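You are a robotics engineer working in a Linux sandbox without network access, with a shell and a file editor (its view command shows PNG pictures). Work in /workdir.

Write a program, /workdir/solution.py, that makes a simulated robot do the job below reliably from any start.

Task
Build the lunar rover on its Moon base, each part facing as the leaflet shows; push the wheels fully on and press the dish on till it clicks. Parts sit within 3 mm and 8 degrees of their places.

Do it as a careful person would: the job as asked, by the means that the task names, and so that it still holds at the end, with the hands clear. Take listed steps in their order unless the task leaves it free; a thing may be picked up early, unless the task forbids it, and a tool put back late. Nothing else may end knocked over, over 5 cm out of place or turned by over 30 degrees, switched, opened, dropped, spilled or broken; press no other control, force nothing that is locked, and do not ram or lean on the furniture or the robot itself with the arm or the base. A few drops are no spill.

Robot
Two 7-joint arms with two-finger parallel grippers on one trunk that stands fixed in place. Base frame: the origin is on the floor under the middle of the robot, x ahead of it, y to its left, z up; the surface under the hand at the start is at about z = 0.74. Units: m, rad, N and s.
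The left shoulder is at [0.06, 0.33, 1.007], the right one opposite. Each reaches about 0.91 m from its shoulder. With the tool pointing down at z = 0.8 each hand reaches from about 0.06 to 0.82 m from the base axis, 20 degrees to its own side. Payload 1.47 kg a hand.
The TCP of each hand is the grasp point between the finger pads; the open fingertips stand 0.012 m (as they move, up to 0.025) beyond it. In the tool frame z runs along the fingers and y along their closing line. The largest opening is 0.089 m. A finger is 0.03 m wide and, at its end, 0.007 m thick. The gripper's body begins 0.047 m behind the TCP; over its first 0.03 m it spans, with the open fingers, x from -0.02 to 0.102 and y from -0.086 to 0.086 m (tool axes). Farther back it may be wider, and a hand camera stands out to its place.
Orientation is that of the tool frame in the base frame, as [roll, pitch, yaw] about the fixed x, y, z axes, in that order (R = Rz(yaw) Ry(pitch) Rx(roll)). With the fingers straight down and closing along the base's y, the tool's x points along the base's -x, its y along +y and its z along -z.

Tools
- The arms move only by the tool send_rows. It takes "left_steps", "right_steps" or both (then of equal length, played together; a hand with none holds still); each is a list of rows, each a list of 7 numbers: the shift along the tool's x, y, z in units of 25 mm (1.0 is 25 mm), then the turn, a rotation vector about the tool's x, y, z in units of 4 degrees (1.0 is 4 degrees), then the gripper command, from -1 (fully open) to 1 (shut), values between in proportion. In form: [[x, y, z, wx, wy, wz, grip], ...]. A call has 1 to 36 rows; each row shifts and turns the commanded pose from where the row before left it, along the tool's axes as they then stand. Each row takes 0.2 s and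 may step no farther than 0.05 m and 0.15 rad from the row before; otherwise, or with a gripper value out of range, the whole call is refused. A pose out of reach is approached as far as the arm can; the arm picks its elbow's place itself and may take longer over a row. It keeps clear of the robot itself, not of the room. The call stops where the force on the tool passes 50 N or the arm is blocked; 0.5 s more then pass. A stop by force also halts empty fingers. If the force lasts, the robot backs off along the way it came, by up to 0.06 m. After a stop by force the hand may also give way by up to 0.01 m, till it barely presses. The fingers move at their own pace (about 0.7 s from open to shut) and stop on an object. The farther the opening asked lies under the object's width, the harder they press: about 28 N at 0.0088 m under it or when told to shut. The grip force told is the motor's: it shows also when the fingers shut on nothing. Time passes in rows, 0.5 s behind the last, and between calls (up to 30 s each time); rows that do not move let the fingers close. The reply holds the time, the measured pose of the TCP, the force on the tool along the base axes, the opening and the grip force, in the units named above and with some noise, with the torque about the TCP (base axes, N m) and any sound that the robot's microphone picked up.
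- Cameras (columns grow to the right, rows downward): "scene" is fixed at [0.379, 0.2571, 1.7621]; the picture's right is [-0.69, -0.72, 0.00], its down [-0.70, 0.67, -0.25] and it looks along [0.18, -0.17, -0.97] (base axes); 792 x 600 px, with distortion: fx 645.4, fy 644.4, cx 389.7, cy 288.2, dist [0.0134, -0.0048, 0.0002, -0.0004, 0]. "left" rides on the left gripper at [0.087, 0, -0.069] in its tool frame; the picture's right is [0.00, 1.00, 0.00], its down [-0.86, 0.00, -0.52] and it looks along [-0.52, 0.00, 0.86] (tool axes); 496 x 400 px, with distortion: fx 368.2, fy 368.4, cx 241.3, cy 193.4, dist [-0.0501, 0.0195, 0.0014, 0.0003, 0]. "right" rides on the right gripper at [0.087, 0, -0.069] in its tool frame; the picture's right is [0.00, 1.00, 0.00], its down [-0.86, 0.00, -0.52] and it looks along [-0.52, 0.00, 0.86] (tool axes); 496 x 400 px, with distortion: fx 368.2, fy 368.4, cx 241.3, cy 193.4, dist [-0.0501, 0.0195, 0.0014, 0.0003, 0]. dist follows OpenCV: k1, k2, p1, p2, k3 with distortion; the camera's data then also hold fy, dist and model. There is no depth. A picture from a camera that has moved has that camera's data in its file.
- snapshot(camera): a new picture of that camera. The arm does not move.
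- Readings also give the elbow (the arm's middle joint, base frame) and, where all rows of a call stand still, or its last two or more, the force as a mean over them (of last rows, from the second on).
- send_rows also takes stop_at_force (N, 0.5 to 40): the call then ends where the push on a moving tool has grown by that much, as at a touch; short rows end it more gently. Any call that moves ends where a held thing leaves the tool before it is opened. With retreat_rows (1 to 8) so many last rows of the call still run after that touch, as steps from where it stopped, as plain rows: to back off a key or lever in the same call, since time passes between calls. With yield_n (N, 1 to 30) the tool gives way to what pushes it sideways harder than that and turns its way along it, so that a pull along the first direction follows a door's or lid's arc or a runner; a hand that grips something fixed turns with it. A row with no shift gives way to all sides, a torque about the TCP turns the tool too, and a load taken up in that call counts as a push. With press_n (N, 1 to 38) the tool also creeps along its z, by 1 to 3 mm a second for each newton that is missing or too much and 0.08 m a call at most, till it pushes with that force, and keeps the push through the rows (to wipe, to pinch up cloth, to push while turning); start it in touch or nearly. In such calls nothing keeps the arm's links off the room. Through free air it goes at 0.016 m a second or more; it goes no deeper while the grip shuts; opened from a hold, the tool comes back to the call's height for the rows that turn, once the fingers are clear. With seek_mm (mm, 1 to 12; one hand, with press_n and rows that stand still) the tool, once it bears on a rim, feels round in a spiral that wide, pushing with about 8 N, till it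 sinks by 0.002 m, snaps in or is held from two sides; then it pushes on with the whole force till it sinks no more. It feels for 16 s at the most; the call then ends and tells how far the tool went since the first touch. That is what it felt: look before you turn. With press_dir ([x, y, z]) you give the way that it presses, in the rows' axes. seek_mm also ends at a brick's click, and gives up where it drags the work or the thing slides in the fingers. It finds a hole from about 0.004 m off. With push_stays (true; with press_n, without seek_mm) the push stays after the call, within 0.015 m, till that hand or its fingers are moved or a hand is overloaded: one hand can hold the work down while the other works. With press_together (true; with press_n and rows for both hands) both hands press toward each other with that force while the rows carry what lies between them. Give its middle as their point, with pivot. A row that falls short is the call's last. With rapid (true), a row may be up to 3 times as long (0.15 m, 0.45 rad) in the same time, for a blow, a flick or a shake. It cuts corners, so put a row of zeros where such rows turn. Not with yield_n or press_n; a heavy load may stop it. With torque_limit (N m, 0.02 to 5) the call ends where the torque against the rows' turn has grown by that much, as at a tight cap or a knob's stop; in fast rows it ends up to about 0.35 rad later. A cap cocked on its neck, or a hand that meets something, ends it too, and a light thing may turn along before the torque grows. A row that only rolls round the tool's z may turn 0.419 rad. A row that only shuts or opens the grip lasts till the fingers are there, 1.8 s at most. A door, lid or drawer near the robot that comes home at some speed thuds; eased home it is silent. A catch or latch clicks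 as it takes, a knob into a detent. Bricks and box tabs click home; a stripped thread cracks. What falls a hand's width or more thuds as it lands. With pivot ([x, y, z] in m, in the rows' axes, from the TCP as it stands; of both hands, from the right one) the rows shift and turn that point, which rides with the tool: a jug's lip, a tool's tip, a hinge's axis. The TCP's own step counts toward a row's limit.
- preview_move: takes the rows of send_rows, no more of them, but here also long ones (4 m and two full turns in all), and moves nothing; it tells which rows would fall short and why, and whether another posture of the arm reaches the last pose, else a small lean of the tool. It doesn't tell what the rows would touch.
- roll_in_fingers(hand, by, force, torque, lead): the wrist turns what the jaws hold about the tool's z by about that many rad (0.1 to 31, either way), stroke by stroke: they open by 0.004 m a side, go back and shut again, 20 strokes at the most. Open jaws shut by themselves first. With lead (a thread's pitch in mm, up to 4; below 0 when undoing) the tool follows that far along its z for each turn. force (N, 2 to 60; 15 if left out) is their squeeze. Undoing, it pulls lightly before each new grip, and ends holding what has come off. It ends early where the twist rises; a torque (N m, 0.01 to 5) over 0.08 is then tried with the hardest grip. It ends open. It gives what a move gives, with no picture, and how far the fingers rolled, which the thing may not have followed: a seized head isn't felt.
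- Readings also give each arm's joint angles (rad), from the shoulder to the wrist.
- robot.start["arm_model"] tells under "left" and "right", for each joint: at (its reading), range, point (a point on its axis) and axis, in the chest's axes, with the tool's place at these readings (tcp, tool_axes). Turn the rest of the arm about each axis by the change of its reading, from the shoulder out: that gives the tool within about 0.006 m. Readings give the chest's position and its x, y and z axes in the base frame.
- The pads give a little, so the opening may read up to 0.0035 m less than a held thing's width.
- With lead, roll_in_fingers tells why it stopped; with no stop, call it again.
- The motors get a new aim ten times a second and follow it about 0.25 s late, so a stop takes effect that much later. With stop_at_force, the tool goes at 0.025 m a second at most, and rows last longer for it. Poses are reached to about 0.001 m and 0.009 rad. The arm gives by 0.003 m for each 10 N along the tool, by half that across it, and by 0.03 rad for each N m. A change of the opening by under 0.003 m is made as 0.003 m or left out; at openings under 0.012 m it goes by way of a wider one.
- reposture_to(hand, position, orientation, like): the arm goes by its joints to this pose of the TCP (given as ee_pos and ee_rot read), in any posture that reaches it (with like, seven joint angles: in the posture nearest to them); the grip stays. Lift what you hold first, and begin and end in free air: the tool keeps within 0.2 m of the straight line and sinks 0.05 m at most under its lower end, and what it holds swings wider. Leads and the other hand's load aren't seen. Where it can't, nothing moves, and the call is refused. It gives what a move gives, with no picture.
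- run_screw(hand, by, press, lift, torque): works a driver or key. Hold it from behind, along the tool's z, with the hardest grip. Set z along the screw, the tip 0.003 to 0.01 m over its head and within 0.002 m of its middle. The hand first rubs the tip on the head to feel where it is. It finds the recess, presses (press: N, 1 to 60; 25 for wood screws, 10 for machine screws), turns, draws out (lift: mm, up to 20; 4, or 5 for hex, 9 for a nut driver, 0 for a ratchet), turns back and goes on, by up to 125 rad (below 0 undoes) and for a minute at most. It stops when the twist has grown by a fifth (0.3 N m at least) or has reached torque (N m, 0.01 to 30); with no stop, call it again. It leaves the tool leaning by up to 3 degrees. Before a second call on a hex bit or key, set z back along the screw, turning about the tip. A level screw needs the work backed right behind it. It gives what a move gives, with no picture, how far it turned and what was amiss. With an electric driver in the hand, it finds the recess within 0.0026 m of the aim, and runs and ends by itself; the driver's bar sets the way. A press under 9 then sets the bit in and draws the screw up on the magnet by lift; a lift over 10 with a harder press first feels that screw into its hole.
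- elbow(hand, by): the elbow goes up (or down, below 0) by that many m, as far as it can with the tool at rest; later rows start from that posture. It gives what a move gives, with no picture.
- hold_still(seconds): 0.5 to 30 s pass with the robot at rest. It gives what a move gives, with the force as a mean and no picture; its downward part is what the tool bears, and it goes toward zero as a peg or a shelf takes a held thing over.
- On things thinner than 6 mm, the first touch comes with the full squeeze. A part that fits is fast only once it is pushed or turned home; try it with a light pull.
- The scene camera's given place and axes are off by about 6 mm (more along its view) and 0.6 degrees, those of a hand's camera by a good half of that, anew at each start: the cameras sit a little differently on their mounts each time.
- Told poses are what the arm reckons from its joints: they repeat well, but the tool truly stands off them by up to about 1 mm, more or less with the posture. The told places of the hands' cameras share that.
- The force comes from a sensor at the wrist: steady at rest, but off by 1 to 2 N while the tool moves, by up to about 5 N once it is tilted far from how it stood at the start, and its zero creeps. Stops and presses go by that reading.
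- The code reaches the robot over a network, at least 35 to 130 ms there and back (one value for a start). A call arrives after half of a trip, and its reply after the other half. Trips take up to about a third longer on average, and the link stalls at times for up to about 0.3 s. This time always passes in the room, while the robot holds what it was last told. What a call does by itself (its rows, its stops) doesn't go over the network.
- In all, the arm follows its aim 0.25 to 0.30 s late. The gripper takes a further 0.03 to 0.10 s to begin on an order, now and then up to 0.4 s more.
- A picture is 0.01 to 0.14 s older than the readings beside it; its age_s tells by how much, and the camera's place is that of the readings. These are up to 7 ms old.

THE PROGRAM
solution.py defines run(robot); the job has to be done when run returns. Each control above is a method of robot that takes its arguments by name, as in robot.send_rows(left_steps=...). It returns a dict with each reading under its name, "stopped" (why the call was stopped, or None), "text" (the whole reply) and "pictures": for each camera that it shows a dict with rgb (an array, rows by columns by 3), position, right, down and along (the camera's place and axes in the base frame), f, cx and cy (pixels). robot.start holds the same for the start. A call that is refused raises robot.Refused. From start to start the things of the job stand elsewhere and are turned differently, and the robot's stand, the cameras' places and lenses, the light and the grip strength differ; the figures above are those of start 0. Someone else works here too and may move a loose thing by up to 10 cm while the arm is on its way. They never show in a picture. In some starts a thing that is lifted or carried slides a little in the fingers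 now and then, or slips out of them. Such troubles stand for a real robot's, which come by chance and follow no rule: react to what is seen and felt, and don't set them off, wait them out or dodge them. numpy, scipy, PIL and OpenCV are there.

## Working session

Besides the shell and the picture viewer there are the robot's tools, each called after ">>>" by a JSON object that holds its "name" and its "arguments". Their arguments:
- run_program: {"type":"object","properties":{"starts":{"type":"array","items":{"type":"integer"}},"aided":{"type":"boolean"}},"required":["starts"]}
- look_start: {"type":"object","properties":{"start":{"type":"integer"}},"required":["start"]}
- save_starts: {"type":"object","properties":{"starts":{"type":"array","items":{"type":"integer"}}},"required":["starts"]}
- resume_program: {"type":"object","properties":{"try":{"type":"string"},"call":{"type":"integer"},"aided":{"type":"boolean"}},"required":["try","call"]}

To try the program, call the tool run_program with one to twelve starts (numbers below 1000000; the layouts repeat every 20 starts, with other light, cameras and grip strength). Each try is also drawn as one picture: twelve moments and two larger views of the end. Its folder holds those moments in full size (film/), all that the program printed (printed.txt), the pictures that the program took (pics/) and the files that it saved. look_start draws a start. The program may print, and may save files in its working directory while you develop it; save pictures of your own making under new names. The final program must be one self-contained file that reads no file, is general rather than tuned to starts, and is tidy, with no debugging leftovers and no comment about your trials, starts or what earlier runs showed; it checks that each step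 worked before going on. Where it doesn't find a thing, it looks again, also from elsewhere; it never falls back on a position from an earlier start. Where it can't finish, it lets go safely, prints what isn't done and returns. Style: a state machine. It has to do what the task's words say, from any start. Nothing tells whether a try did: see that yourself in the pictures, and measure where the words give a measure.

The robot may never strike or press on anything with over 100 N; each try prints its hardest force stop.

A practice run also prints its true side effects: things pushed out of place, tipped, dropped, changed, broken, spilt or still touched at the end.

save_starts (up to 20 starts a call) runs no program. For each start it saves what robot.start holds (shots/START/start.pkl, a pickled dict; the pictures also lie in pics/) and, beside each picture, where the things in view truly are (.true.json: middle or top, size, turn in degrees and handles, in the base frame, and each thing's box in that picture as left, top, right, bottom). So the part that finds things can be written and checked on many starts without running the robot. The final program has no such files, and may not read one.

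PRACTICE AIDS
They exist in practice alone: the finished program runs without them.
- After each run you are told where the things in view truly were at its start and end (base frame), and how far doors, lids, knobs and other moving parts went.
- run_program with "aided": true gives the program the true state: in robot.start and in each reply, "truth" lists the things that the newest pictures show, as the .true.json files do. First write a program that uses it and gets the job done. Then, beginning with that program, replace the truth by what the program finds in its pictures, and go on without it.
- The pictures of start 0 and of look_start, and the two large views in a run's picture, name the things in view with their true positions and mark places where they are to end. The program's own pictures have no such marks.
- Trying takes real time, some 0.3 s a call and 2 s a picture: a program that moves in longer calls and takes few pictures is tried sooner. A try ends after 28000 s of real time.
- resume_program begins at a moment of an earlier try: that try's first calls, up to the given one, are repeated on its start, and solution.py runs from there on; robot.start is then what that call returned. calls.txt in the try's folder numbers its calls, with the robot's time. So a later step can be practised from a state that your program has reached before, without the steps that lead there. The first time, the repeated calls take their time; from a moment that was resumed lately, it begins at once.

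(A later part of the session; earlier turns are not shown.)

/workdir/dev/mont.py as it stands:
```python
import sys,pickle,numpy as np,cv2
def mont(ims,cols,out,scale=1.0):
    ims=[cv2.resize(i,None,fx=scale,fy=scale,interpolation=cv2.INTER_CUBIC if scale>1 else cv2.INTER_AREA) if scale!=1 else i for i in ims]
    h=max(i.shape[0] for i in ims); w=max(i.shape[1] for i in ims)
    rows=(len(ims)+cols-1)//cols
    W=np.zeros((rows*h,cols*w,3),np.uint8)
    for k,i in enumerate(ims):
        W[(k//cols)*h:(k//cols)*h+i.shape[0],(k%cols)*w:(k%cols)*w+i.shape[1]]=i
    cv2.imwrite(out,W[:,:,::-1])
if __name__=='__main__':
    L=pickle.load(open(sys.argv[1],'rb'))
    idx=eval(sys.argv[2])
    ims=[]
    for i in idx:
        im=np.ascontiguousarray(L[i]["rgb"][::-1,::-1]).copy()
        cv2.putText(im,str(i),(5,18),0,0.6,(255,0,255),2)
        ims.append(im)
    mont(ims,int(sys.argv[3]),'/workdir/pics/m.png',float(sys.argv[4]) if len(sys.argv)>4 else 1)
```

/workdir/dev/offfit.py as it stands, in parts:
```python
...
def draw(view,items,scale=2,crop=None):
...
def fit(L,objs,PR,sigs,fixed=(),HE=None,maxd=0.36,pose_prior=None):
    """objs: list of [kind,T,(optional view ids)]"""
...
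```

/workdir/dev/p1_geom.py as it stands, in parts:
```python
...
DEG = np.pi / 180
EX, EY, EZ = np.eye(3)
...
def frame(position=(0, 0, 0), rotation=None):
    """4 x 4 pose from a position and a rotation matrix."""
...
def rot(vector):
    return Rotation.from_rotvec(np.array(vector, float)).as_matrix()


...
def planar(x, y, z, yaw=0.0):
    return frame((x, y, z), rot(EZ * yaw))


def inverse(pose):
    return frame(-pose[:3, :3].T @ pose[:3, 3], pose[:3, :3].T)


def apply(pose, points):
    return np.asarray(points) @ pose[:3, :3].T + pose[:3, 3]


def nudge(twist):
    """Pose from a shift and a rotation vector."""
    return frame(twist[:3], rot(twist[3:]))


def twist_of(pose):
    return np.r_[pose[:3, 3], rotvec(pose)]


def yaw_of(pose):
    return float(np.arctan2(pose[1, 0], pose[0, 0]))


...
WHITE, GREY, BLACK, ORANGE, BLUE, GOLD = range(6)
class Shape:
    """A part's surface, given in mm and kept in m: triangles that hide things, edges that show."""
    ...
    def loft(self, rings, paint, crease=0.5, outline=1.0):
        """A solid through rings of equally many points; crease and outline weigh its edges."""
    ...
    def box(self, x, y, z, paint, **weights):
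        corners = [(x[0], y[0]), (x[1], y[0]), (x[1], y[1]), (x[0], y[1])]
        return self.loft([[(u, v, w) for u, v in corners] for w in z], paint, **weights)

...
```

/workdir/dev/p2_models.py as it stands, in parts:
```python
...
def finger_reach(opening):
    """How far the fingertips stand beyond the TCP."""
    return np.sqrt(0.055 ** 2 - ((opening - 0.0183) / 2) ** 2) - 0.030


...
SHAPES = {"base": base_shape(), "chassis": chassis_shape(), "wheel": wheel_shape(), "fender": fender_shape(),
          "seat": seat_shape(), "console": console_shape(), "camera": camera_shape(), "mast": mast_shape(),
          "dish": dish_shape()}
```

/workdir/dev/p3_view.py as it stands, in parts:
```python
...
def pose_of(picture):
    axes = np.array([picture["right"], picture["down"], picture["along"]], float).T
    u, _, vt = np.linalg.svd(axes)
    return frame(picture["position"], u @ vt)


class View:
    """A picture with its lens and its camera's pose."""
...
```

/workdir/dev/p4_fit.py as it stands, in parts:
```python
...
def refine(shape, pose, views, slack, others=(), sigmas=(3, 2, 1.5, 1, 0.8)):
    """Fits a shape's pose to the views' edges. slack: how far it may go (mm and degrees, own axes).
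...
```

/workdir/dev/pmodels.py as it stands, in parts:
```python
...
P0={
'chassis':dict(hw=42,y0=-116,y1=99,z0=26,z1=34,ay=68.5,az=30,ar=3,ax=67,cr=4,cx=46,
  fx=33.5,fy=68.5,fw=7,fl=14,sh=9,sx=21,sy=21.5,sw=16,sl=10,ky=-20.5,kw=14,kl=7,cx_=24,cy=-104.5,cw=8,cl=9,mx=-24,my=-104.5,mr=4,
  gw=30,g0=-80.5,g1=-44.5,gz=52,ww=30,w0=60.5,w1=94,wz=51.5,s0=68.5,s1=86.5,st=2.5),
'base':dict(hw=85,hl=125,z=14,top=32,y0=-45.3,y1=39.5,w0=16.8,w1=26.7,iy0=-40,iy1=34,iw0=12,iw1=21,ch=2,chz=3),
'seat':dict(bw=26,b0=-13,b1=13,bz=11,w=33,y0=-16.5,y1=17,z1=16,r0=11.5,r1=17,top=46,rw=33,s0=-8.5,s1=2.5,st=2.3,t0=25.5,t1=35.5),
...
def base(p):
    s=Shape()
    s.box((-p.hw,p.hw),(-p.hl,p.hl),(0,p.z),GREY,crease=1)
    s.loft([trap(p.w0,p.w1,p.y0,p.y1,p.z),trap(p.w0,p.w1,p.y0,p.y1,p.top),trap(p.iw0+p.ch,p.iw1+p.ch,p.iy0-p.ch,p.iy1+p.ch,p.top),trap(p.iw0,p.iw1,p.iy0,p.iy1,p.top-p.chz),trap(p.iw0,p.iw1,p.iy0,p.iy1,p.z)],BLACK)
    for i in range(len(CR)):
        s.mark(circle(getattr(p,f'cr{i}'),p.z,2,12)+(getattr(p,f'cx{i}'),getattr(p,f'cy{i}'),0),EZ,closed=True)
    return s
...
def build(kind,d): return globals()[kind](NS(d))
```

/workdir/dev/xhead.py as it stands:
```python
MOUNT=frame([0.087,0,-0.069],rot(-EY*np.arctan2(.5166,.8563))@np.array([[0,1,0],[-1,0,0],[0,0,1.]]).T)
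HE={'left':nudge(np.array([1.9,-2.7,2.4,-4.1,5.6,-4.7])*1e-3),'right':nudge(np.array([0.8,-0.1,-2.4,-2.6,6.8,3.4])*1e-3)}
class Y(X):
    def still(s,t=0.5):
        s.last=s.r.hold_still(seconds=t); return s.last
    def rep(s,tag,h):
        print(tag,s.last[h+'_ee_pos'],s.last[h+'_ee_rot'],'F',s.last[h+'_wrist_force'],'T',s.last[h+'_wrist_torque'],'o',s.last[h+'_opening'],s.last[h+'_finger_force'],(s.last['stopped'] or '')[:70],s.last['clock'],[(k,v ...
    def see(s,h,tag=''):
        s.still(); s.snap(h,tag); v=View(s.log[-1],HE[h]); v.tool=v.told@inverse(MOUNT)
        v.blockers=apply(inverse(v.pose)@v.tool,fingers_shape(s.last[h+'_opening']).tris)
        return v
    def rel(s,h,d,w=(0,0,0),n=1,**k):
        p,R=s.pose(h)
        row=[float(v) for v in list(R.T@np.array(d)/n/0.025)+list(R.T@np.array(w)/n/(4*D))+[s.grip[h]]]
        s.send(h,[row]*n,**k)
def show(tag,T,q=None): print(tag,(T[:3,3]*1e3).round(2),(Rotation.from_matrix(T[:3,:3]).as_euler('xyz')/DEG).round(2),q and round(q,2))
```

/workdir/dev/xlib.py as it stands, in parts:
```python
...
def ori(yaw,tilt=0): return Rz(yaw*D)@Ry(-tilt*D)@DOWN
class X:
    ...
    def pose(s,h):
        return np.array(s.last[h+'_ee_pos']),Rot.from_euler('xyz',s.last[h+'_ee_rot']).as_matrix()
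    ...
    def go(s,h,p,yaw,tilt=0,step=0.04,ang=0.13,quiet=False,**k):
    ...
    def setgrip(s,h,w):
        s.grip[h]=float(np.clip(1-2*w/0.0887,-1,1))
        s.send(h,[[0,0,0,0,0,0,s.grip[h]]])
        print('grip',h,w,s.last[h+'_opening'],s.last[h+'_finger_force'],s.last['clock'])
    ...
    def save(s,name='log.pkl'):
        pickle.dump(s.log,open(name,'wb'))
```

```bash
cd /workdir/dev
cat > fit5.py <<'EOF'
from offfit import *
MOUNT=frame([0.087,0,-0.069],rot(-EY*np.arctan2(.5166,.8563))@np.array([[0,1,0],[-1,0,0],[0,0,1.]]).T)
PR,objs0,poses,HE0,V=pickle.load(open('fit12.pkl','rb'))
for mode in ('told','reading','readpos'):
  for h in ('left','right'):
    L=[p for p in pickle.load(open('../runs/005_start12/log.pkl','rb')) if p['cam']==h]
    for p in L:
        r=p['reading']; C=frame(r[h+'_ee_pos'],Rotation.from_euler('xyz',r[h+'_ee_rot']).as_matrix())@MOUNT
        if mode=='readpos': C[:3,:3]=pose_of(p)[:3,:3]; C=frame(r[h+'_ee_pos'],C[:3,:3]@MOUNT[:3,:3].T)@MOUNT
        if mode!='told': p['position']=C[:3,3]; p['right'],p['down'],p['along']=C[:3,:3].T
    B=planar(.505,.021,.74,56.8*DEG)
    objs=[['base',B],['chassis',B@frame([0,0,.016])]]
    import io,contextlib
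    with contextlib.redirect_stdout(io.StringIO()) as f:
        views,HE,V=fit(L,objs,PR,[4,3,2,1.5,1.2,1,1,.8],fixed=list(PR),HE={h:HE0[h].copy()},pose_prior=lambda i,o:[3,3,3,5,5,20],maxd=.5)
    print(mode,f.getvalue().splitlines()[-1])
    print('   base',(objs[0][1][:3,3]*1e3).round(1),(Rotation.from_matrix(objs[0][1][:3,:3]).as_euler('xyz')/DEG).round(2),'chassis in base',(twist_of(inverse(objs[0][1])@objs[1][1])*1e3).round(1))
EOF
python3 fit5.py; cd ..;  python3 dev/mont.py runs/005_start12/log.pkl "[0,1,2,5,8,11]" 3 1.0
```

```text
told sig 0.8 inl 0.69 rms 0.38 {'left': array([ 2. , -2.7,  2.7, -1.5,  5.5, -5.8])} [0.15 0.29 0.59 0.44 0.38 0.44]
   base [504.9  20.5 739. ] [-0.06 -0.09 56.89] chassis in base [-0.5  0.1 15.5  0.4  1.1 -0.2]
told sig 0.8 inl 0.69 rms 0.40 {'right': array([ 1.1,  0.8, -2.9,  1.1,  6.6,  4.8])} [0.1  0.08 0.52 0.29 0.09 0.36]
   base [504.8  22.5 740. ] [-4.000e-02 -1.200e-01  5.674e+01] chassis in base [-0.5  0.1 15.8 -0.   3.6 -0.3]
reading sig 0.8 inl 0.69 rms 0.38 {'left': array([ 1.9, -2.4,  2.8, -1.8,  5.4, -6.1])} [0.08 0.29 0.57 0.53 0.39 0.75]
   base [504.6  21.3 739.1] [-8.000e-02 -3.000e-02  5.691e+01] chassis in base [-0.5  0.1 15.5  0.3  1.1 -0.3]
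reading sig 0.8 inl 0.69 rms 0.39 {'right': array([ 0.8,  1.2, -3.1,  0.4,  6.8,  3.8])} [0.09 0.12 0.5  0.21 0.19 0.4 ]
   base [504.8  21.4 739.1] [-5.000e-02 -1.000e-01  5.683e+01] chassis in base [-0.5  0.1 15.8 -0.1  3.5 -0.3]
readpos sig 0.8 inl 0.69 rms 0.38 {'left': array([ 1.9, -2.4,  2.8, -1.5,  5.5, -5.8])} [0.08 0.3  0.57 0.44 0.37 0.44]
   base [504.7  21.5 739. ] [-0.06 -0.09 56.89] chassis in base [-0.5  0.1 15.5  0.4  1.1 -0.2]
readpos sig 0.8 inl 0.69 rms 0.40 {'right': array([ 1. ,  1.3, -3.1,  1. ,  6.6,  4.8])} [0.1  0.12 0.49 0.31 0.12 0.36]
   base [504.8  21.5 739.2] [-4.000e-02 -1.200e-01  5.674e+01] chassis in base [-0.5  0.1 15.8 -0.1  3.6 -0.3]
```

View /workdir/pics/m.png

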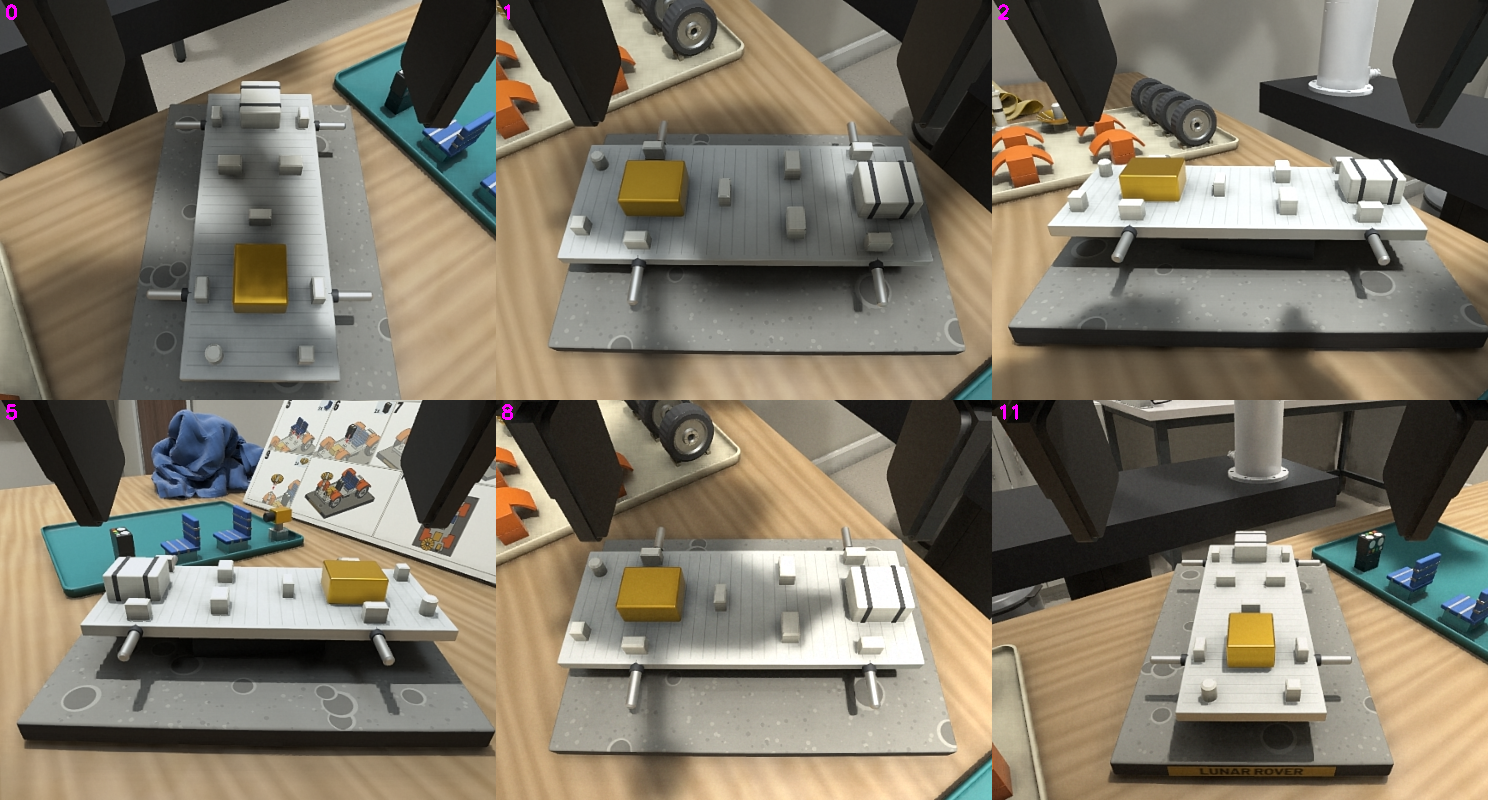

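```bash
cd /workdir/dev
python3 - <<'EOF'
s=open('xhead.py').read()
s=s.replace("v=View(s.log[-1],HE[h]); v.tool=v.told@inverse(MOUNT)","v=View(s.log[-1],HE[h]); v.tool=v.told@inverse(MOUNT); v.tool[:3,3]=s.last[h+'_ee_pos']; v.pose=v.tool@MOUNT@HE[h]")
s=s.replace("[1.9,-2.7,2.4,-4.1,5.6,-4.7]","[1.9,-2.4,2.6,-2.5,5.5,-5.3]").replace("[0.8,-0.1,-2.4,-2.6,6.8,3.4]","[1.0,1.2,-3.1,0,6.6,4.4]")
s=s.replace("    def rel(","""    def fine(s,h,p,yaw,tilt=0,n=2):
        for k in range(n):
            q,Q=s.pose(h); d=np.array(p)-q
            if k and np.linalg.norm(d)<0.0005: break
            s.go(h,p,yaw,tilt,quiet=True); s.still()
        print('fine',((s.pose(h)[0]-p)*1e3).round(1))
    def rel(""")
open('xhead.py','w').write(s)
EOF
cat > e5.py <<'EOF'
def run(robot):
    x=Y(robot); x.yaw={'left':20,'right':-90}; h='right'
    v=x.see(h,'wheel')
    W,q=refine(SHAPES['wheel'],planar(.445,-.19,.7705,-90*DEG),[v],[3,3,.5,.01,.5,3]); show('wheel',W,q)
    x.setgrip(h,0.07)
    P=W[:3,3]+[0,-0.005,0.012]
    x.go(h,P+[0,0,.03],-90); x.fine(h,P,-90)
    x.setgrip(h,0); v=x.see(h,'held'); x.rep('shut',h)
    x.go(h,P+[0,0,.08],-90); v=x.see(h,'held'); x.rep('up',h)
    G0=frame([0.005,0,0.012])
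    G,q=refine(SHAPES['wheel'],v.tool@G0,[v],[3,3,3,.01,5,5]); G=inverse(v.tool)@G; show('inhand',G,q)
    C=planar(.5045,.021,.7555,56.8*DEG)
    A=apply(C,[-0.082,-0.068,0.030])
    x.go(h,A+[0,0,0.08],-123.2); v=x.see(h,'above')
    held=[(SHAPES['wheel'],v.tool@G)]
    C,q=refine(SHAPES['chassis'],C,[v],[3,3,1,.3,.3,2],held); show('chassis',C,q)
    A=apply(C,[-0.080,-0.068,0.030]); R=ori(-123.2)
    x.fine(h,A-R@G[:3,3],-123.2); v=x.see(h,'front')
    G,q=refine(SHAPES['wheel'],v.tool@G,[v],[3,3,3,.01,5,5],[(SHAPES['chassis'],C)]); show('wheel in C',inverse(C)@G,q); G=inverse(v.tool)@G; show('inhand',G,q)
    C,q=refine(SHAPES['chassis'],C,[v],[3,3,1,.3,.3,2],[(SHAPES['wheel'],v.tool@G)]); show('chassis',C,q)
    A=apply(C,[-0.078,-0.068,0.030]); x.fine(h,A-R@G[:3,3],-123.2,n=3)
    for k in range(14):
        x.rel(h,C[:3,0]*0.002); x.still(); T=frame(*x.pose(h))
        print(k,(apply(inverse(C)@T,G[:3,3])*1e3).round(1),(C[:3,:3].T@x.last[h+'_wrist_force']).round(1),x.last[h+'_wrist_torque'],[l for l in x.last['text'].splitlines() if 'sound' in l or 'click' in l])
        if k%3==1:
            v=x.see(h,'push'); C2,q=refine(SHAPES['chassis'],C,[v],[3,3,1,.3,.3,2],[(SHAPES['wheel'],v.tool@G)]); show('   chassis moved',inverse(C)@C2,q)
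    x.save()
EOF
cat p1_geom.py p2_models.py p3_view.py p4_fit.py xlib.py xhead.py e5.py > ../solution.py; tail -2 ../runs/005_start12/calls.txt
```

```text
146 192.2 s send_rows
147 193.1 s send_rows
```

>>> {"name": "resume_program", "arguments": {"try": "005_start12", "call": 147}}

```text
start 12: the program ran to its end; ended at 253 s after 67 calls; force stops 0; side effects: rv wheel0 is still touched; picture: runs/006_start12/film.png
truly, at the start (base frame, m): moon base middle [0.505, 0.021, 0.756], turned 57.0 degrees; rover chassis middle [0.537, 0.319, 0.77], turned -90.0 degrees; rover wheel middle [0.445, -0.19, 0.77], turned -114.0 degrees; orange fender middle [0.535, -0.193, 0.758], turned -90.0 degrees; rover wheel middle [0.445, -0.24, 0.77], turned -114.0 degrees; orange fender middle [0.535, -0.266, 0.758], turned -90.0 degrees; rover wheel middle [0.445, -0.29, 0.77], turned -114.0 degrees; orange fender middle [0.63, -0.193, 0.758], turned -90.0 degrees; rover wheel middle [0.445, -0.34, 0.77], turned -114.0 degrees; orange fender middle [0.63, -0.266, 0.758], turned -90.0 degrees; blue rover seat middle [0.525, 0.207, 0.767], turned -90.0 degrees; blue rover seat middle [0.59, 0.207, 0.767], turned -90.0 degrees; black console middle [0.465, 0.21, 0.764], turned -90.0 degrees; gold camera middle [0.654, 0.207, 0.763], turned -90.0 degrees; antenna mast middle [0.64, -0.343, 0.777], turned -90.0 degrees; gold dish antenna middle [0.573, -0.342, 0.761], turned -19.0 degrees
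truly, at the end (base frame, m): moon base middle [0.505, 0.021, 0.756], turned 57.0 degrees; rover chassis middle [0.511, 0.017, 0.782], turned 58.0 degrees; rover wheel middle [0.533, -0.061, 0.786], turned -67.0 degrees; orange fender middle [0.535, -0.193, 0.758], turned -90.0 degrees; rover wheel middle [0.445, -0.24, 0.77], turned -130.0 degrees; orange fender middle [0.535, -0.266, 0.758], turned -90.0 degrees; rover wheel middle [0.445, -0.29, 0.77], turned -130.0 degrees; orange fender middle [0.63, -0.193, 0.758], turned -90.0 degrees; rover wheel middle [0.445, -0.34, 0.77], turned -130.0 degrees; blue rover seat middle [0.525, 0.207, 0.767], turned -90.0 degrees; blue rover seat middle [0.59, 0.207, 0.767], turned -90.0 degrees; black console middle [0.465, 0.21, 0.764], turned -90.0 degrees; gold camera middle [0.654, 0.207, 0.763], turned -90.0 degrees; cream rover tray middle [0.54, -0.265, 0.755], turned -90.0 degrees; teal rover tray middle [0.54, 0.285, 0.745], turned -90.0 degrees; rover leaflet middle [0.837, 0.196, 0.873], turned -83.0 degrees
wheel [ 445.22 -189.46  770.51] [-0.000e+00  4.000e-02 -9.014e+01] 0.85
grip right 0.07 0.0701 0.1 195.2
go right [ 0.4452 -0.1945  0.8125] -90 0 err [ 0.3 -0.9 -0.5] [-0.  -0.4  0.1] F [0.2, -0.1, -0.1] t 196.2 None j7 -1.306
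fine [ 0.1  0.6 -0. ]
grip right 0 0.0528 27.5 201.8
shut [0.4454, -0.1939, 0.7825] [-3.138, 0.0, 1.569] F [0.3, 0.0, -0.1] T [-0.01, 0.03, 0.0] o 0.0528 27.8  202.8 []
go right [ 0.4452 -0.1945  0.8625] -90 0 err [-0.3 -0.6  0.8] [0.2 0.  0.1] F [0.2, -0.1, -0.1] t 204.2 None j7 -1.18
up [0.4449, -0.195, 0.863] [-3.138, 0.0, 1.569] F [0.2, -0.2, -0.1] T [0.03, 0.03, 0.0] o 0.0528 28.6  205.3 []
inhand [ 3.94  0.21 12.36] [0.   0.61 0.17] 0.75
go right [ 0.5165 -0.0848  0.8655] -123.2 0 err [-0.6  0.5 -0.3] [-0.4  0.2 -0.3] F [0.7, -0.2, -0.4] t 207.0 None j7 -0.723
chassis [505.08  21.27 755.29] [-0.45 -0.63 56.9 ] 0.73
fine [-0.1 -0.3 -0. ]
wheel in C [-80.48 -68.05  29.92] [-179.7     0.36   -0.46] 0.73
inhand [ 3.83  0.18 12.42] [0.   0.54 0.23] 0.73
chassis [504.63  20.12 754.1 ] [-1.12 -0.17 57.22] 0.71
fine [-0.1  0.5 -0.2]
0 [-76.3 -67.3  29.5] [-0.  -0.4 -0. ] [0.03, 0.04, -0.01] []
1 [-73.9 -67.6  29.8] [-0.3 -0.6  0.2] [0.01, 0.04, 0.0] []
   chassis moved [-0.07 -0.08 -0.09] [-0.03  0.03  0.07] 0.71
2 [-72.4 -68.1  30. ] [-2.5 -1.   1.5] [0.02, 0.04, 0.0] []
3 [-69.8 -67.4  30.3] [ 0.2 -0.3  0.2] [0.01, 0.04, 0.0] []
4 [-68.  -68.3  30.2] [ 0.1 -0.2  0.1] [0.01, 0.04, 0.0] []
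   chassis moved [ 0.34 -0.22 -0.  ] [0.01 0.1  0.19] 0.72
5 [-65.7 -68.   30.1] [-0.  -0.4  0.2] [0.01, 0.02, 0.0] []
6 [-63.6 -67.9  29.9] [ 0.  -0.2 -0. ] [0.03, 0.03, 0.0] []
7 [-62.3 -67.7  30.2] [-0.  -0.4  0.2] [0.02, 0.01, 0.0] []
   chassis moved [ 0.19 -0.16 -0.18] [-0.02  0.02  0.2 ] 0.56
8 [-59.9 -67.9  30. ] [-0.1 -0.3  0.1] [0.05, 0.03, 0.0] []
9 [-57.3 -67.7  30.5] [ 0.1 -0.4 -0. ] [0.01, 0.05, 0.0] []
10 [-56.1 -67.4  30.1] [ 0.  -0.6  0.2] [0.0, 0.04, 0.0] []
   chassis moved [0.68 0.22 0.34] [ 0.22 -0.16  0.06] 0.56
11 [-53.4 -67.8  30.4] [-0.3 -0.8  0.5] [0.02, 0.05, -0.01] []
12 [-53.1 -68.6  30.4] [-3.8 -0.4  1.8] [-0.01, 0.04, 0.0] []
13 [-53.  -68.7  30.3] [-7.6  1.   3.2] [-0.01, 0.06, 0.02] []
   chassis moved [ 0.11 -0.4   0.03] [ 0.2  -0.76  0.89] 0.5
```

```bash
cd /workdir; cut -c1-170 runs/006_start12/printed.txt; python3 dev/mont.py runs/006_start12/log.pkl "[0,2,3,4,6,9]" 3 1.0
```

```text
wheel [ 445.22 -189.46  770.51] [-0.000e+00  4.000e-02 -9.014e+01] 0.85
grip right 0.07 0.0701 0.1 195.2
go right [ 0.4452 -0.1945  0.8125] -90 0 err [ 0.3 -0.9 -0.5] [-0.  -0.4  0.1] F [0.2, -0.1, -0.1] t 196.2 None j7 -1.306
fine [ 0.1  0.6 -0. ]
grip right 0 0.0528 27.5 201.8
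shut [0.4454, -0.1939, 0.7825] [-3.138, 0.0, 1.569] F [0.3, 0.0, -0.1] T [-0.01, 0.03, 0.0] o 0.0528 27.8  202.8 []
go right [ 0.4452 -0.1945  0.8625] -90 0 err [-0.3 -0.6  0.8] [0.2 0.  0.1] F [0.2, -0.1, -0.1] t 204.2 None j7 -1.18
up [0.4449, -0.195, 0.863] [-3.138, 0.0, 1.569] F [0.2, -0.2, -0.1] T [0.03, 0.03, 0.0] o 0.0528 28.6  205.3 []
inhand [ 3.94  0.21 12.36] [0.   0.61 0.17] 0.75
go right [ 0.5165 -0.0848  0.8655] -123.2 0 err [-0.6  0.5 -0.3] [-0.4  0.2 -0.3] F [0.7, -0.2, -0.4] t 207.0 None j7 -0.723
chassis [505.08  21.27 755.29] [-0.45 -0.63 56.9 ] 0.73
fine [-0.1 -0.3 -0. ]
wheel in C [-80.48 -68.05  29.92] [-179.7     0.36   -0.46] 0.73
inhand [ 3.83  0.18 12.42] [0.   0.54 0.23] 0.73
chassis [504.63  20.12 754.1 ] [-1.12 -0.17 57.22] 0.71
fine [-0.1  0.5 -0.2]
0 [-76.3 -67.3  29.5] [-0.  -0.4 -0. ] [0.03, 0.04, -0.01] []
1 [-73.9 -67.6  29.8] [-0.3 -0.6  0.2] [0.01, 0.04, 0.0] []
   chassis moved [-0.07 -0.08 -0.09] [-0.03  0.03  0.07] 0.71
2 [-72.4 -68.1  30. ] [-2.5 -1.   1.5] [0.02, 0.04, 0.0] []
3 [-69.8 -67.4  30.3] [ 0.2 -0.3  0.2] [0.01, 0.04, 0.0] []
4 [-68.  -68.3  30.2] [ 0.1 -0.2  0.1] [0.01, 0.04, 0.0] []
   chassis moved [ 0.34 -0.22 -0.  ] [0.01 0.1  0.19] 0.72
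5 [-65.7 -68.   30.1] [-0.  -0.4  0.2] [0.01, 0.02, 0.0] []
6 [-63.6 -67.9  29.9] [ 0.  -0.2 -0. ] [0.03, 0.03, 0.0] []
7 [-62.3 -67.7  30.2] [-0.  -0.4  0.2] [0.02, 0.01, 0.0] []
   chassis moved [ 0.19 -0.16 -0.18] [-0.02  0.02  0.2 ] 0.56
8 [-59.9 -67.9  30. ] [-0.1 -0.3  0.1] [0.05, 0.03, 0.0] []
9 [-57.3 -67.7  30.5] [ 0.1 -0.4 -0. ] [0.01, 0.05, 0.0] []
10 [-56.1 -67.4  30.1] [ 0.  -0.6  0.2] [0.0, 0.04, 0.0] []
   chassis moved [0.68 0.22 0.34] [ 0.22 -0.16  0.06] 0.56
11 [-53.4 -67.8  30.4] [-0.3 -0.8  0.5] [0.02, 0.05, -0.01] []
12 [-53.1 -68.6  30.4] [-3.8 -0.4  1.8] [-0.01, 0.04, 0.0] []
13 [-53.  -68.7  30.3] [-7.6  1.   3.2] [-0.01, 0.06, 0.02] []
   chassis moved [ 0.11 -0.4   0.03] [ 0.2  -0.76  0.89] 0.5
```

View /workdir/pics/m.png

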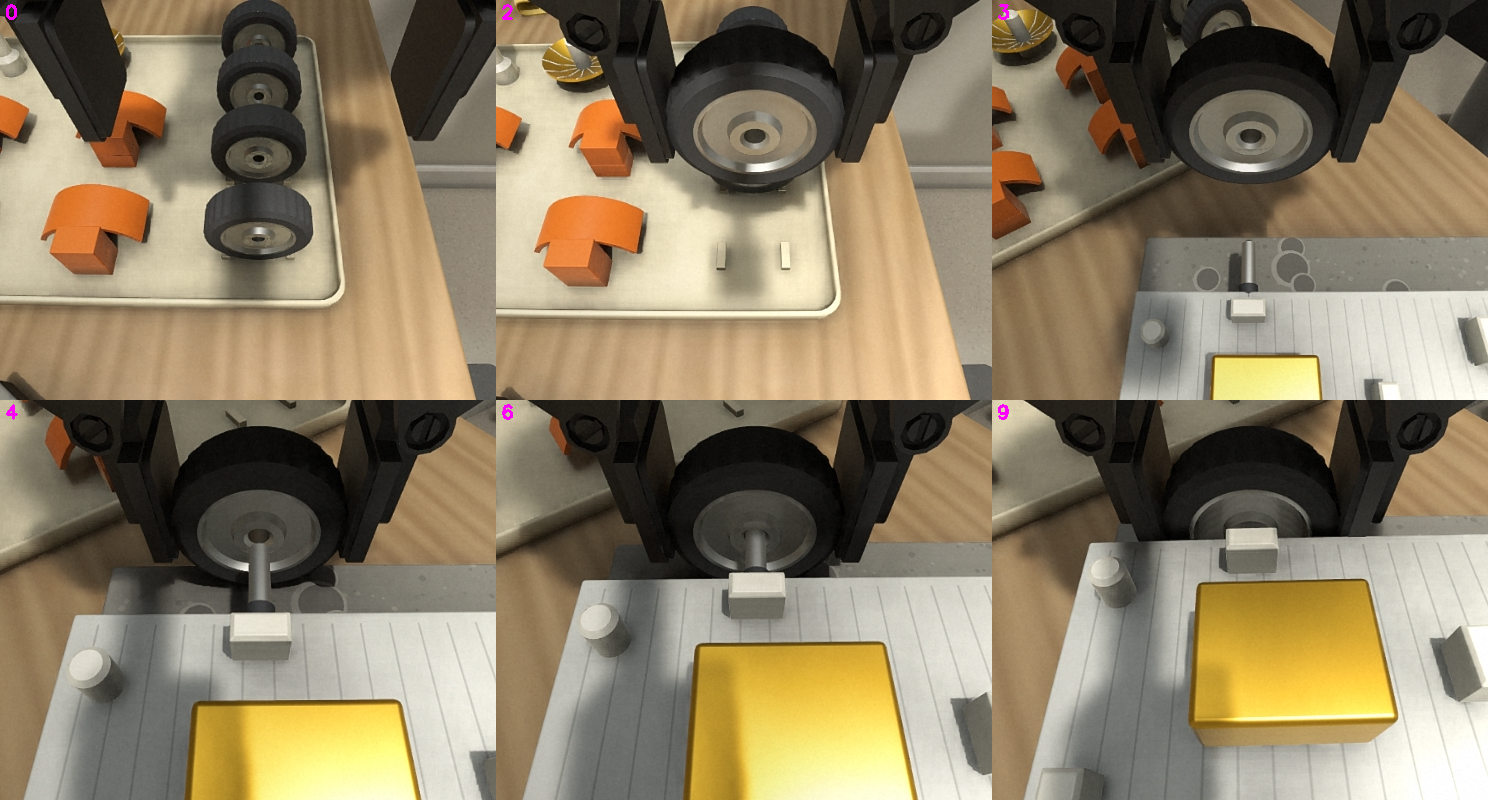

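```bash
cd /workdir/dev
cat >> pmodels.py <<'EOF'
P0['finger']=dict(hw=15,pw=14.5,y0=0,y1=1.5,y2=7,tip=0,ptip=-0.5,L=38,c=2,bw=8,by=13,bz=15)
def finger(p):
    s=Shape()
    def plate(hw,tip,y): return [(-hw,y,-p.L),(hw,y,-p.L),(hw,y,tip-p.c),(hw-p.c,y,tip),(-hw+p.c,y,tip),(-hw,y,tip-p.c)]
    s.loft([plate(p.hw,p.tip,y) for y in (p.y1,p.y2)],BLACK,crease=0)
    s.loft([plate(p.pw,p.ptip,y) for y in (p.y0,p.y1)],BLACK,crease=0)
    s.box((-p.bw,p.bw),(p.y2,p.by),(-p.L,-p.bz),BLACK,crease=0)
    return s
EOF
cat > fitall.py <<'EOF'
from offfit import *
exec(open('p2_models.py').read())
MOUNT=frame([0.087,0,-0.069],rot(-EY*np.arctan2(.5166,.8563))@np.array([[0,1,0],[-1,0,0],[0,0,1.]]).T)
PR,objs0,poses,HE0,V=pickle.load(open('fit12.pkl','rb'))
PR['mast']['k1']=38.; 
L2=pickle.load(open('c12.pkl','rb')); L3=pickle.load(open('../runs/004_start12/log.pkl','rb'))[:9]; L4=pickle.load(open('../runs/005_start12/log.pkl','rb'))
for p in L2: p['position']=p['position']-np.array({'left':[.23,-1.0,-.13],'right':[.08,1.0,1.2]}[p['cam']])*1e-3
for p in L3+L4:
    p['position']=(frame(p['reading'][p['cam']+'_ee_pos'],pose_of(p)[:3,:3]@MOUNT[:3,:3].T)@MOUNT)[:3,3]
L=L2+L3[7:]+L4; n2=len(L2)+2
objs=[]
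for k,T in objs0:
    T=T.copy(); T[1,3]+=1e-3*(-1 if T[1,3]<-.1 else 1)
    T=planar(T[0,3],T[1,3],{'base':.74,'wheel':.7707}.get(k,.744),yaw_of(T))
    objs.append([k,T,set(range(len(L))) if k=='base' else set(range(n2))])
objs.append(['chassis',objs[1][1]@frame([-.0005,0,.016]),set(range(n2,len(L)))])
pp=lambda i,o:[1,1,1,1,1,20] if i==len(objs)-1 else [1,1,.1,.1,.5,20] if o[0]=='wheel' else [1,1,.01,.1,.1,20]
views,HE,V=fit(L,objs,PR,[2,1.5,1.2,1,1,.8,.8],HE=HE0,pose_prior=pp,maxd=.4)
for k in PR: print(k,' '.join(f'{a}={b:.1f}' for a,b in PR[k].items() if not (k=='base' and a[-1].isdigit() and a[0]=='c')))
for o in objs[:2]+objs[-1:]+objs[8:9]: print(o[0],(o[1][:3,3]*1000).round(1),round(yaw_of(o[1])/DEG,2))
print((V[n2:]*1e3).round(1)[:,:3].T)
pickle.dump((PR,objs,[v.pose for v in views],HE,V),open('fitall.pkl','wb'))
# fingers, with the camera held at the fitted mount
LF=[];fo=[]
for p in L3[:7]+L2[37:45]+L2[45:69:2]:
    p=dict(p); h=p['cam']; C=MOUNT@nudge(HE[h]); p['position']=C[:3,3]; p['right'],p['down'],p['along']=C[:3,:3].T; p['fingers']=False; p['he']=np.zeros(6)
    w=p['reading'][h+'_opening']
    if w<0.02: continue
    for s in (0,np.pi): fo.append(['finger',planar(0,0,0,s)@frame([0,w/2,finger_reach(w)]),{len(LF)}])
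    LF.append(p)
PF={'finger':{a:float(b) for a,b in P0['finger'].items()}}
views,HF,V=fit(LF,fo,PF,[4,3,2,1.5,1.2,1,1,.8],pose_prior=lambda i,o:[.01]*6,fixed=[('finger','L'),('finger','tip')])
print(' '.join(f'{a}={b:.2f}' for a,b in PF['finger'].items()))
print((V*1e3).round(2)[:8,:3].T)
ims=[]
for i in (0,3,len(LF)-1):
    v=views[i]; v.rgb=255*(v.rgb/255)**.5
    ims.append(draw(v,[(build('finger',PF['finger']),o[1]) for o in fo if i in o[2]],2)[:340])
mont(ims,1,'/workdir/pics/m.png')
EOF
python3 fitall.py | grep -v "^sig [1234]"
```

```text
sig 0.8 inl 0.66 rms 0.35 {'right': array([ 0.5,  0.7, -3.2, -2.3,  8.4,  1.4]), 'left': array([ 1.7, -2.6,  2.6, -4. ,  6.7, -6.3])} [0.13 0.26 0.33 0.69 0.39 0.4 ]
sig 0.8 inl 0.67 rms 0.35 {'right': array([ 0.5,  0.7, -3.2, -2.3,  8.4,  1.4]), 'left': array([ 1.7, -2.6,  2.6, -4.1,  6.7, -6.3])} [0.13 0.26 0.32 0.68 0.38 0.4 ]
chassis hw=42.3 y0=-114.8 y1=99.9 z0=26.3 z1=33.5 ay=68.0 az=29.8 ar=3.0 ax=66.6 cr=3.9 cx=46.2 fx=33.0 fy=68.0 fw=6.8 fl=12.9 sh=10.4 sx=21.0 sy=22.0 sw=15.8 sl=9.8 ky=-20.1 kw=13.9 kl=6.7 cx_=24.0 cy=-103.1 cw=7.9 cl=7.8 mx=-24.0 my=-103.1 mr=4.4 gw=29.4 g0=-79.6 g1=-44.6 gz=51.6 ww=29.7 w0=60.3 w1=93.7 wz=51.5 s0=67.6 s1=86.6 st=3.0
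base hw=84.6 hl=124.2 z=14.9 top=31.2 y0=-45.6 y1=40.0 w0=16.7 w1=27.0 iy0=-40.8 iy1=35.2 iw0=12.4 iw1=21.6 ch=1.3 chz=1.4
seat bw=29.8 b0=-12.8 b1=13.0 bz=12.4 w=33.5 y0=-16.4 y1=16.7 z1=16.6 r0=11.5 r1=16.9 top=45.2 rw=33.3 s0=-8.6 s1=2.4 st=2.3 t0=26.5 t1=36.5
console bw=23.8 bl=15.8 bz=22.2 w=27.6 y0=-7.6 y1=7.8 top=40.8 dx=7.0 dy=2.4 dr=4.4 ez=33.9 er=4.7 ex=7.0
camera bw=18.0 bl=17.9 bz=11.5 nw=8.8 nl=7.7 w=15.4 y0=-9.6 y1=13.7 z0=22.3 z1=37.4 lr=5.7 ly=-20.7 lz=29.9
fender bw=14.7 bl=21.8 bz=28.4 x0=7.2 x1=33.0 R=32.5 t=2.8 cz=-4.1 a=59.5
wheel R=26.8 hw=8.6 sr=24.5 sw=6.6 rim=18.4 rim2=18.4 dish=5.0 hub=6.6 hubw=8.1 hole=3.1
mast br=9.5 bz=12.0 r=5.9 fz0=55.1 fz1=58.1 fr=8.0 sr=4.0 top=65.0 k0=34.2 k1=38.1
dish br=9.0 bz=11.0 R=26.9 rz=20.6 t=2.7 cz=11.6 pr=5.9 top=32.1 mr=17.6 mz=14.4
chassis [544.8 319.1 744. ] -89.98
base [504.8  21.3 740. ] 56.95
chassis [504.5  21.  755.7] 56.93
wheel [ 444.9 -189.9  770.5] -89.96
[[-0.1  0.3  0.2  0.3 -0.2 -0.2 -0.1 -0.2  0.   0.2 -0.1 -0. ]
 [-0.1  0.3  0.5  0.6  0.3  0.3  0.7  0.4  0.1  0.   0.1  0.4]
 [-0.6  0.   0.3 -1.   0.1  0.7 -0.9 -0.2  0.3 -0.7  0.5 -0.7]]
sig 0.8 inl 0.61 rms 0.47 {'right': array([-0.7,  2.7, -0.6, 28.4,  5.2, -0.7]), 'left': array([-1.2,  2.2, -1.1, 25. ,  9.4, -1.1])} [0.11 0.23 0.3  0.2  0.46 0.16]
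hw=15.45 pw=14.32 y0=0.12 y1=0.58 y2=7.94 tip=-0.00 ptip=-0.86 L=38.00 c=1.22 bw=6.32 by=15.29 bz=9.78
[[-0.02  0.11  0.09  0.22  0.32 -0.18  0.   -0.19]
 [ 0.13  0.09 -0.26 -0.61 -0.76  0.27  0.13  0.27]
 [ 0.17 -0.17 -0.14 -0.07 -1.37  0.24  0.19  0.25]]
```

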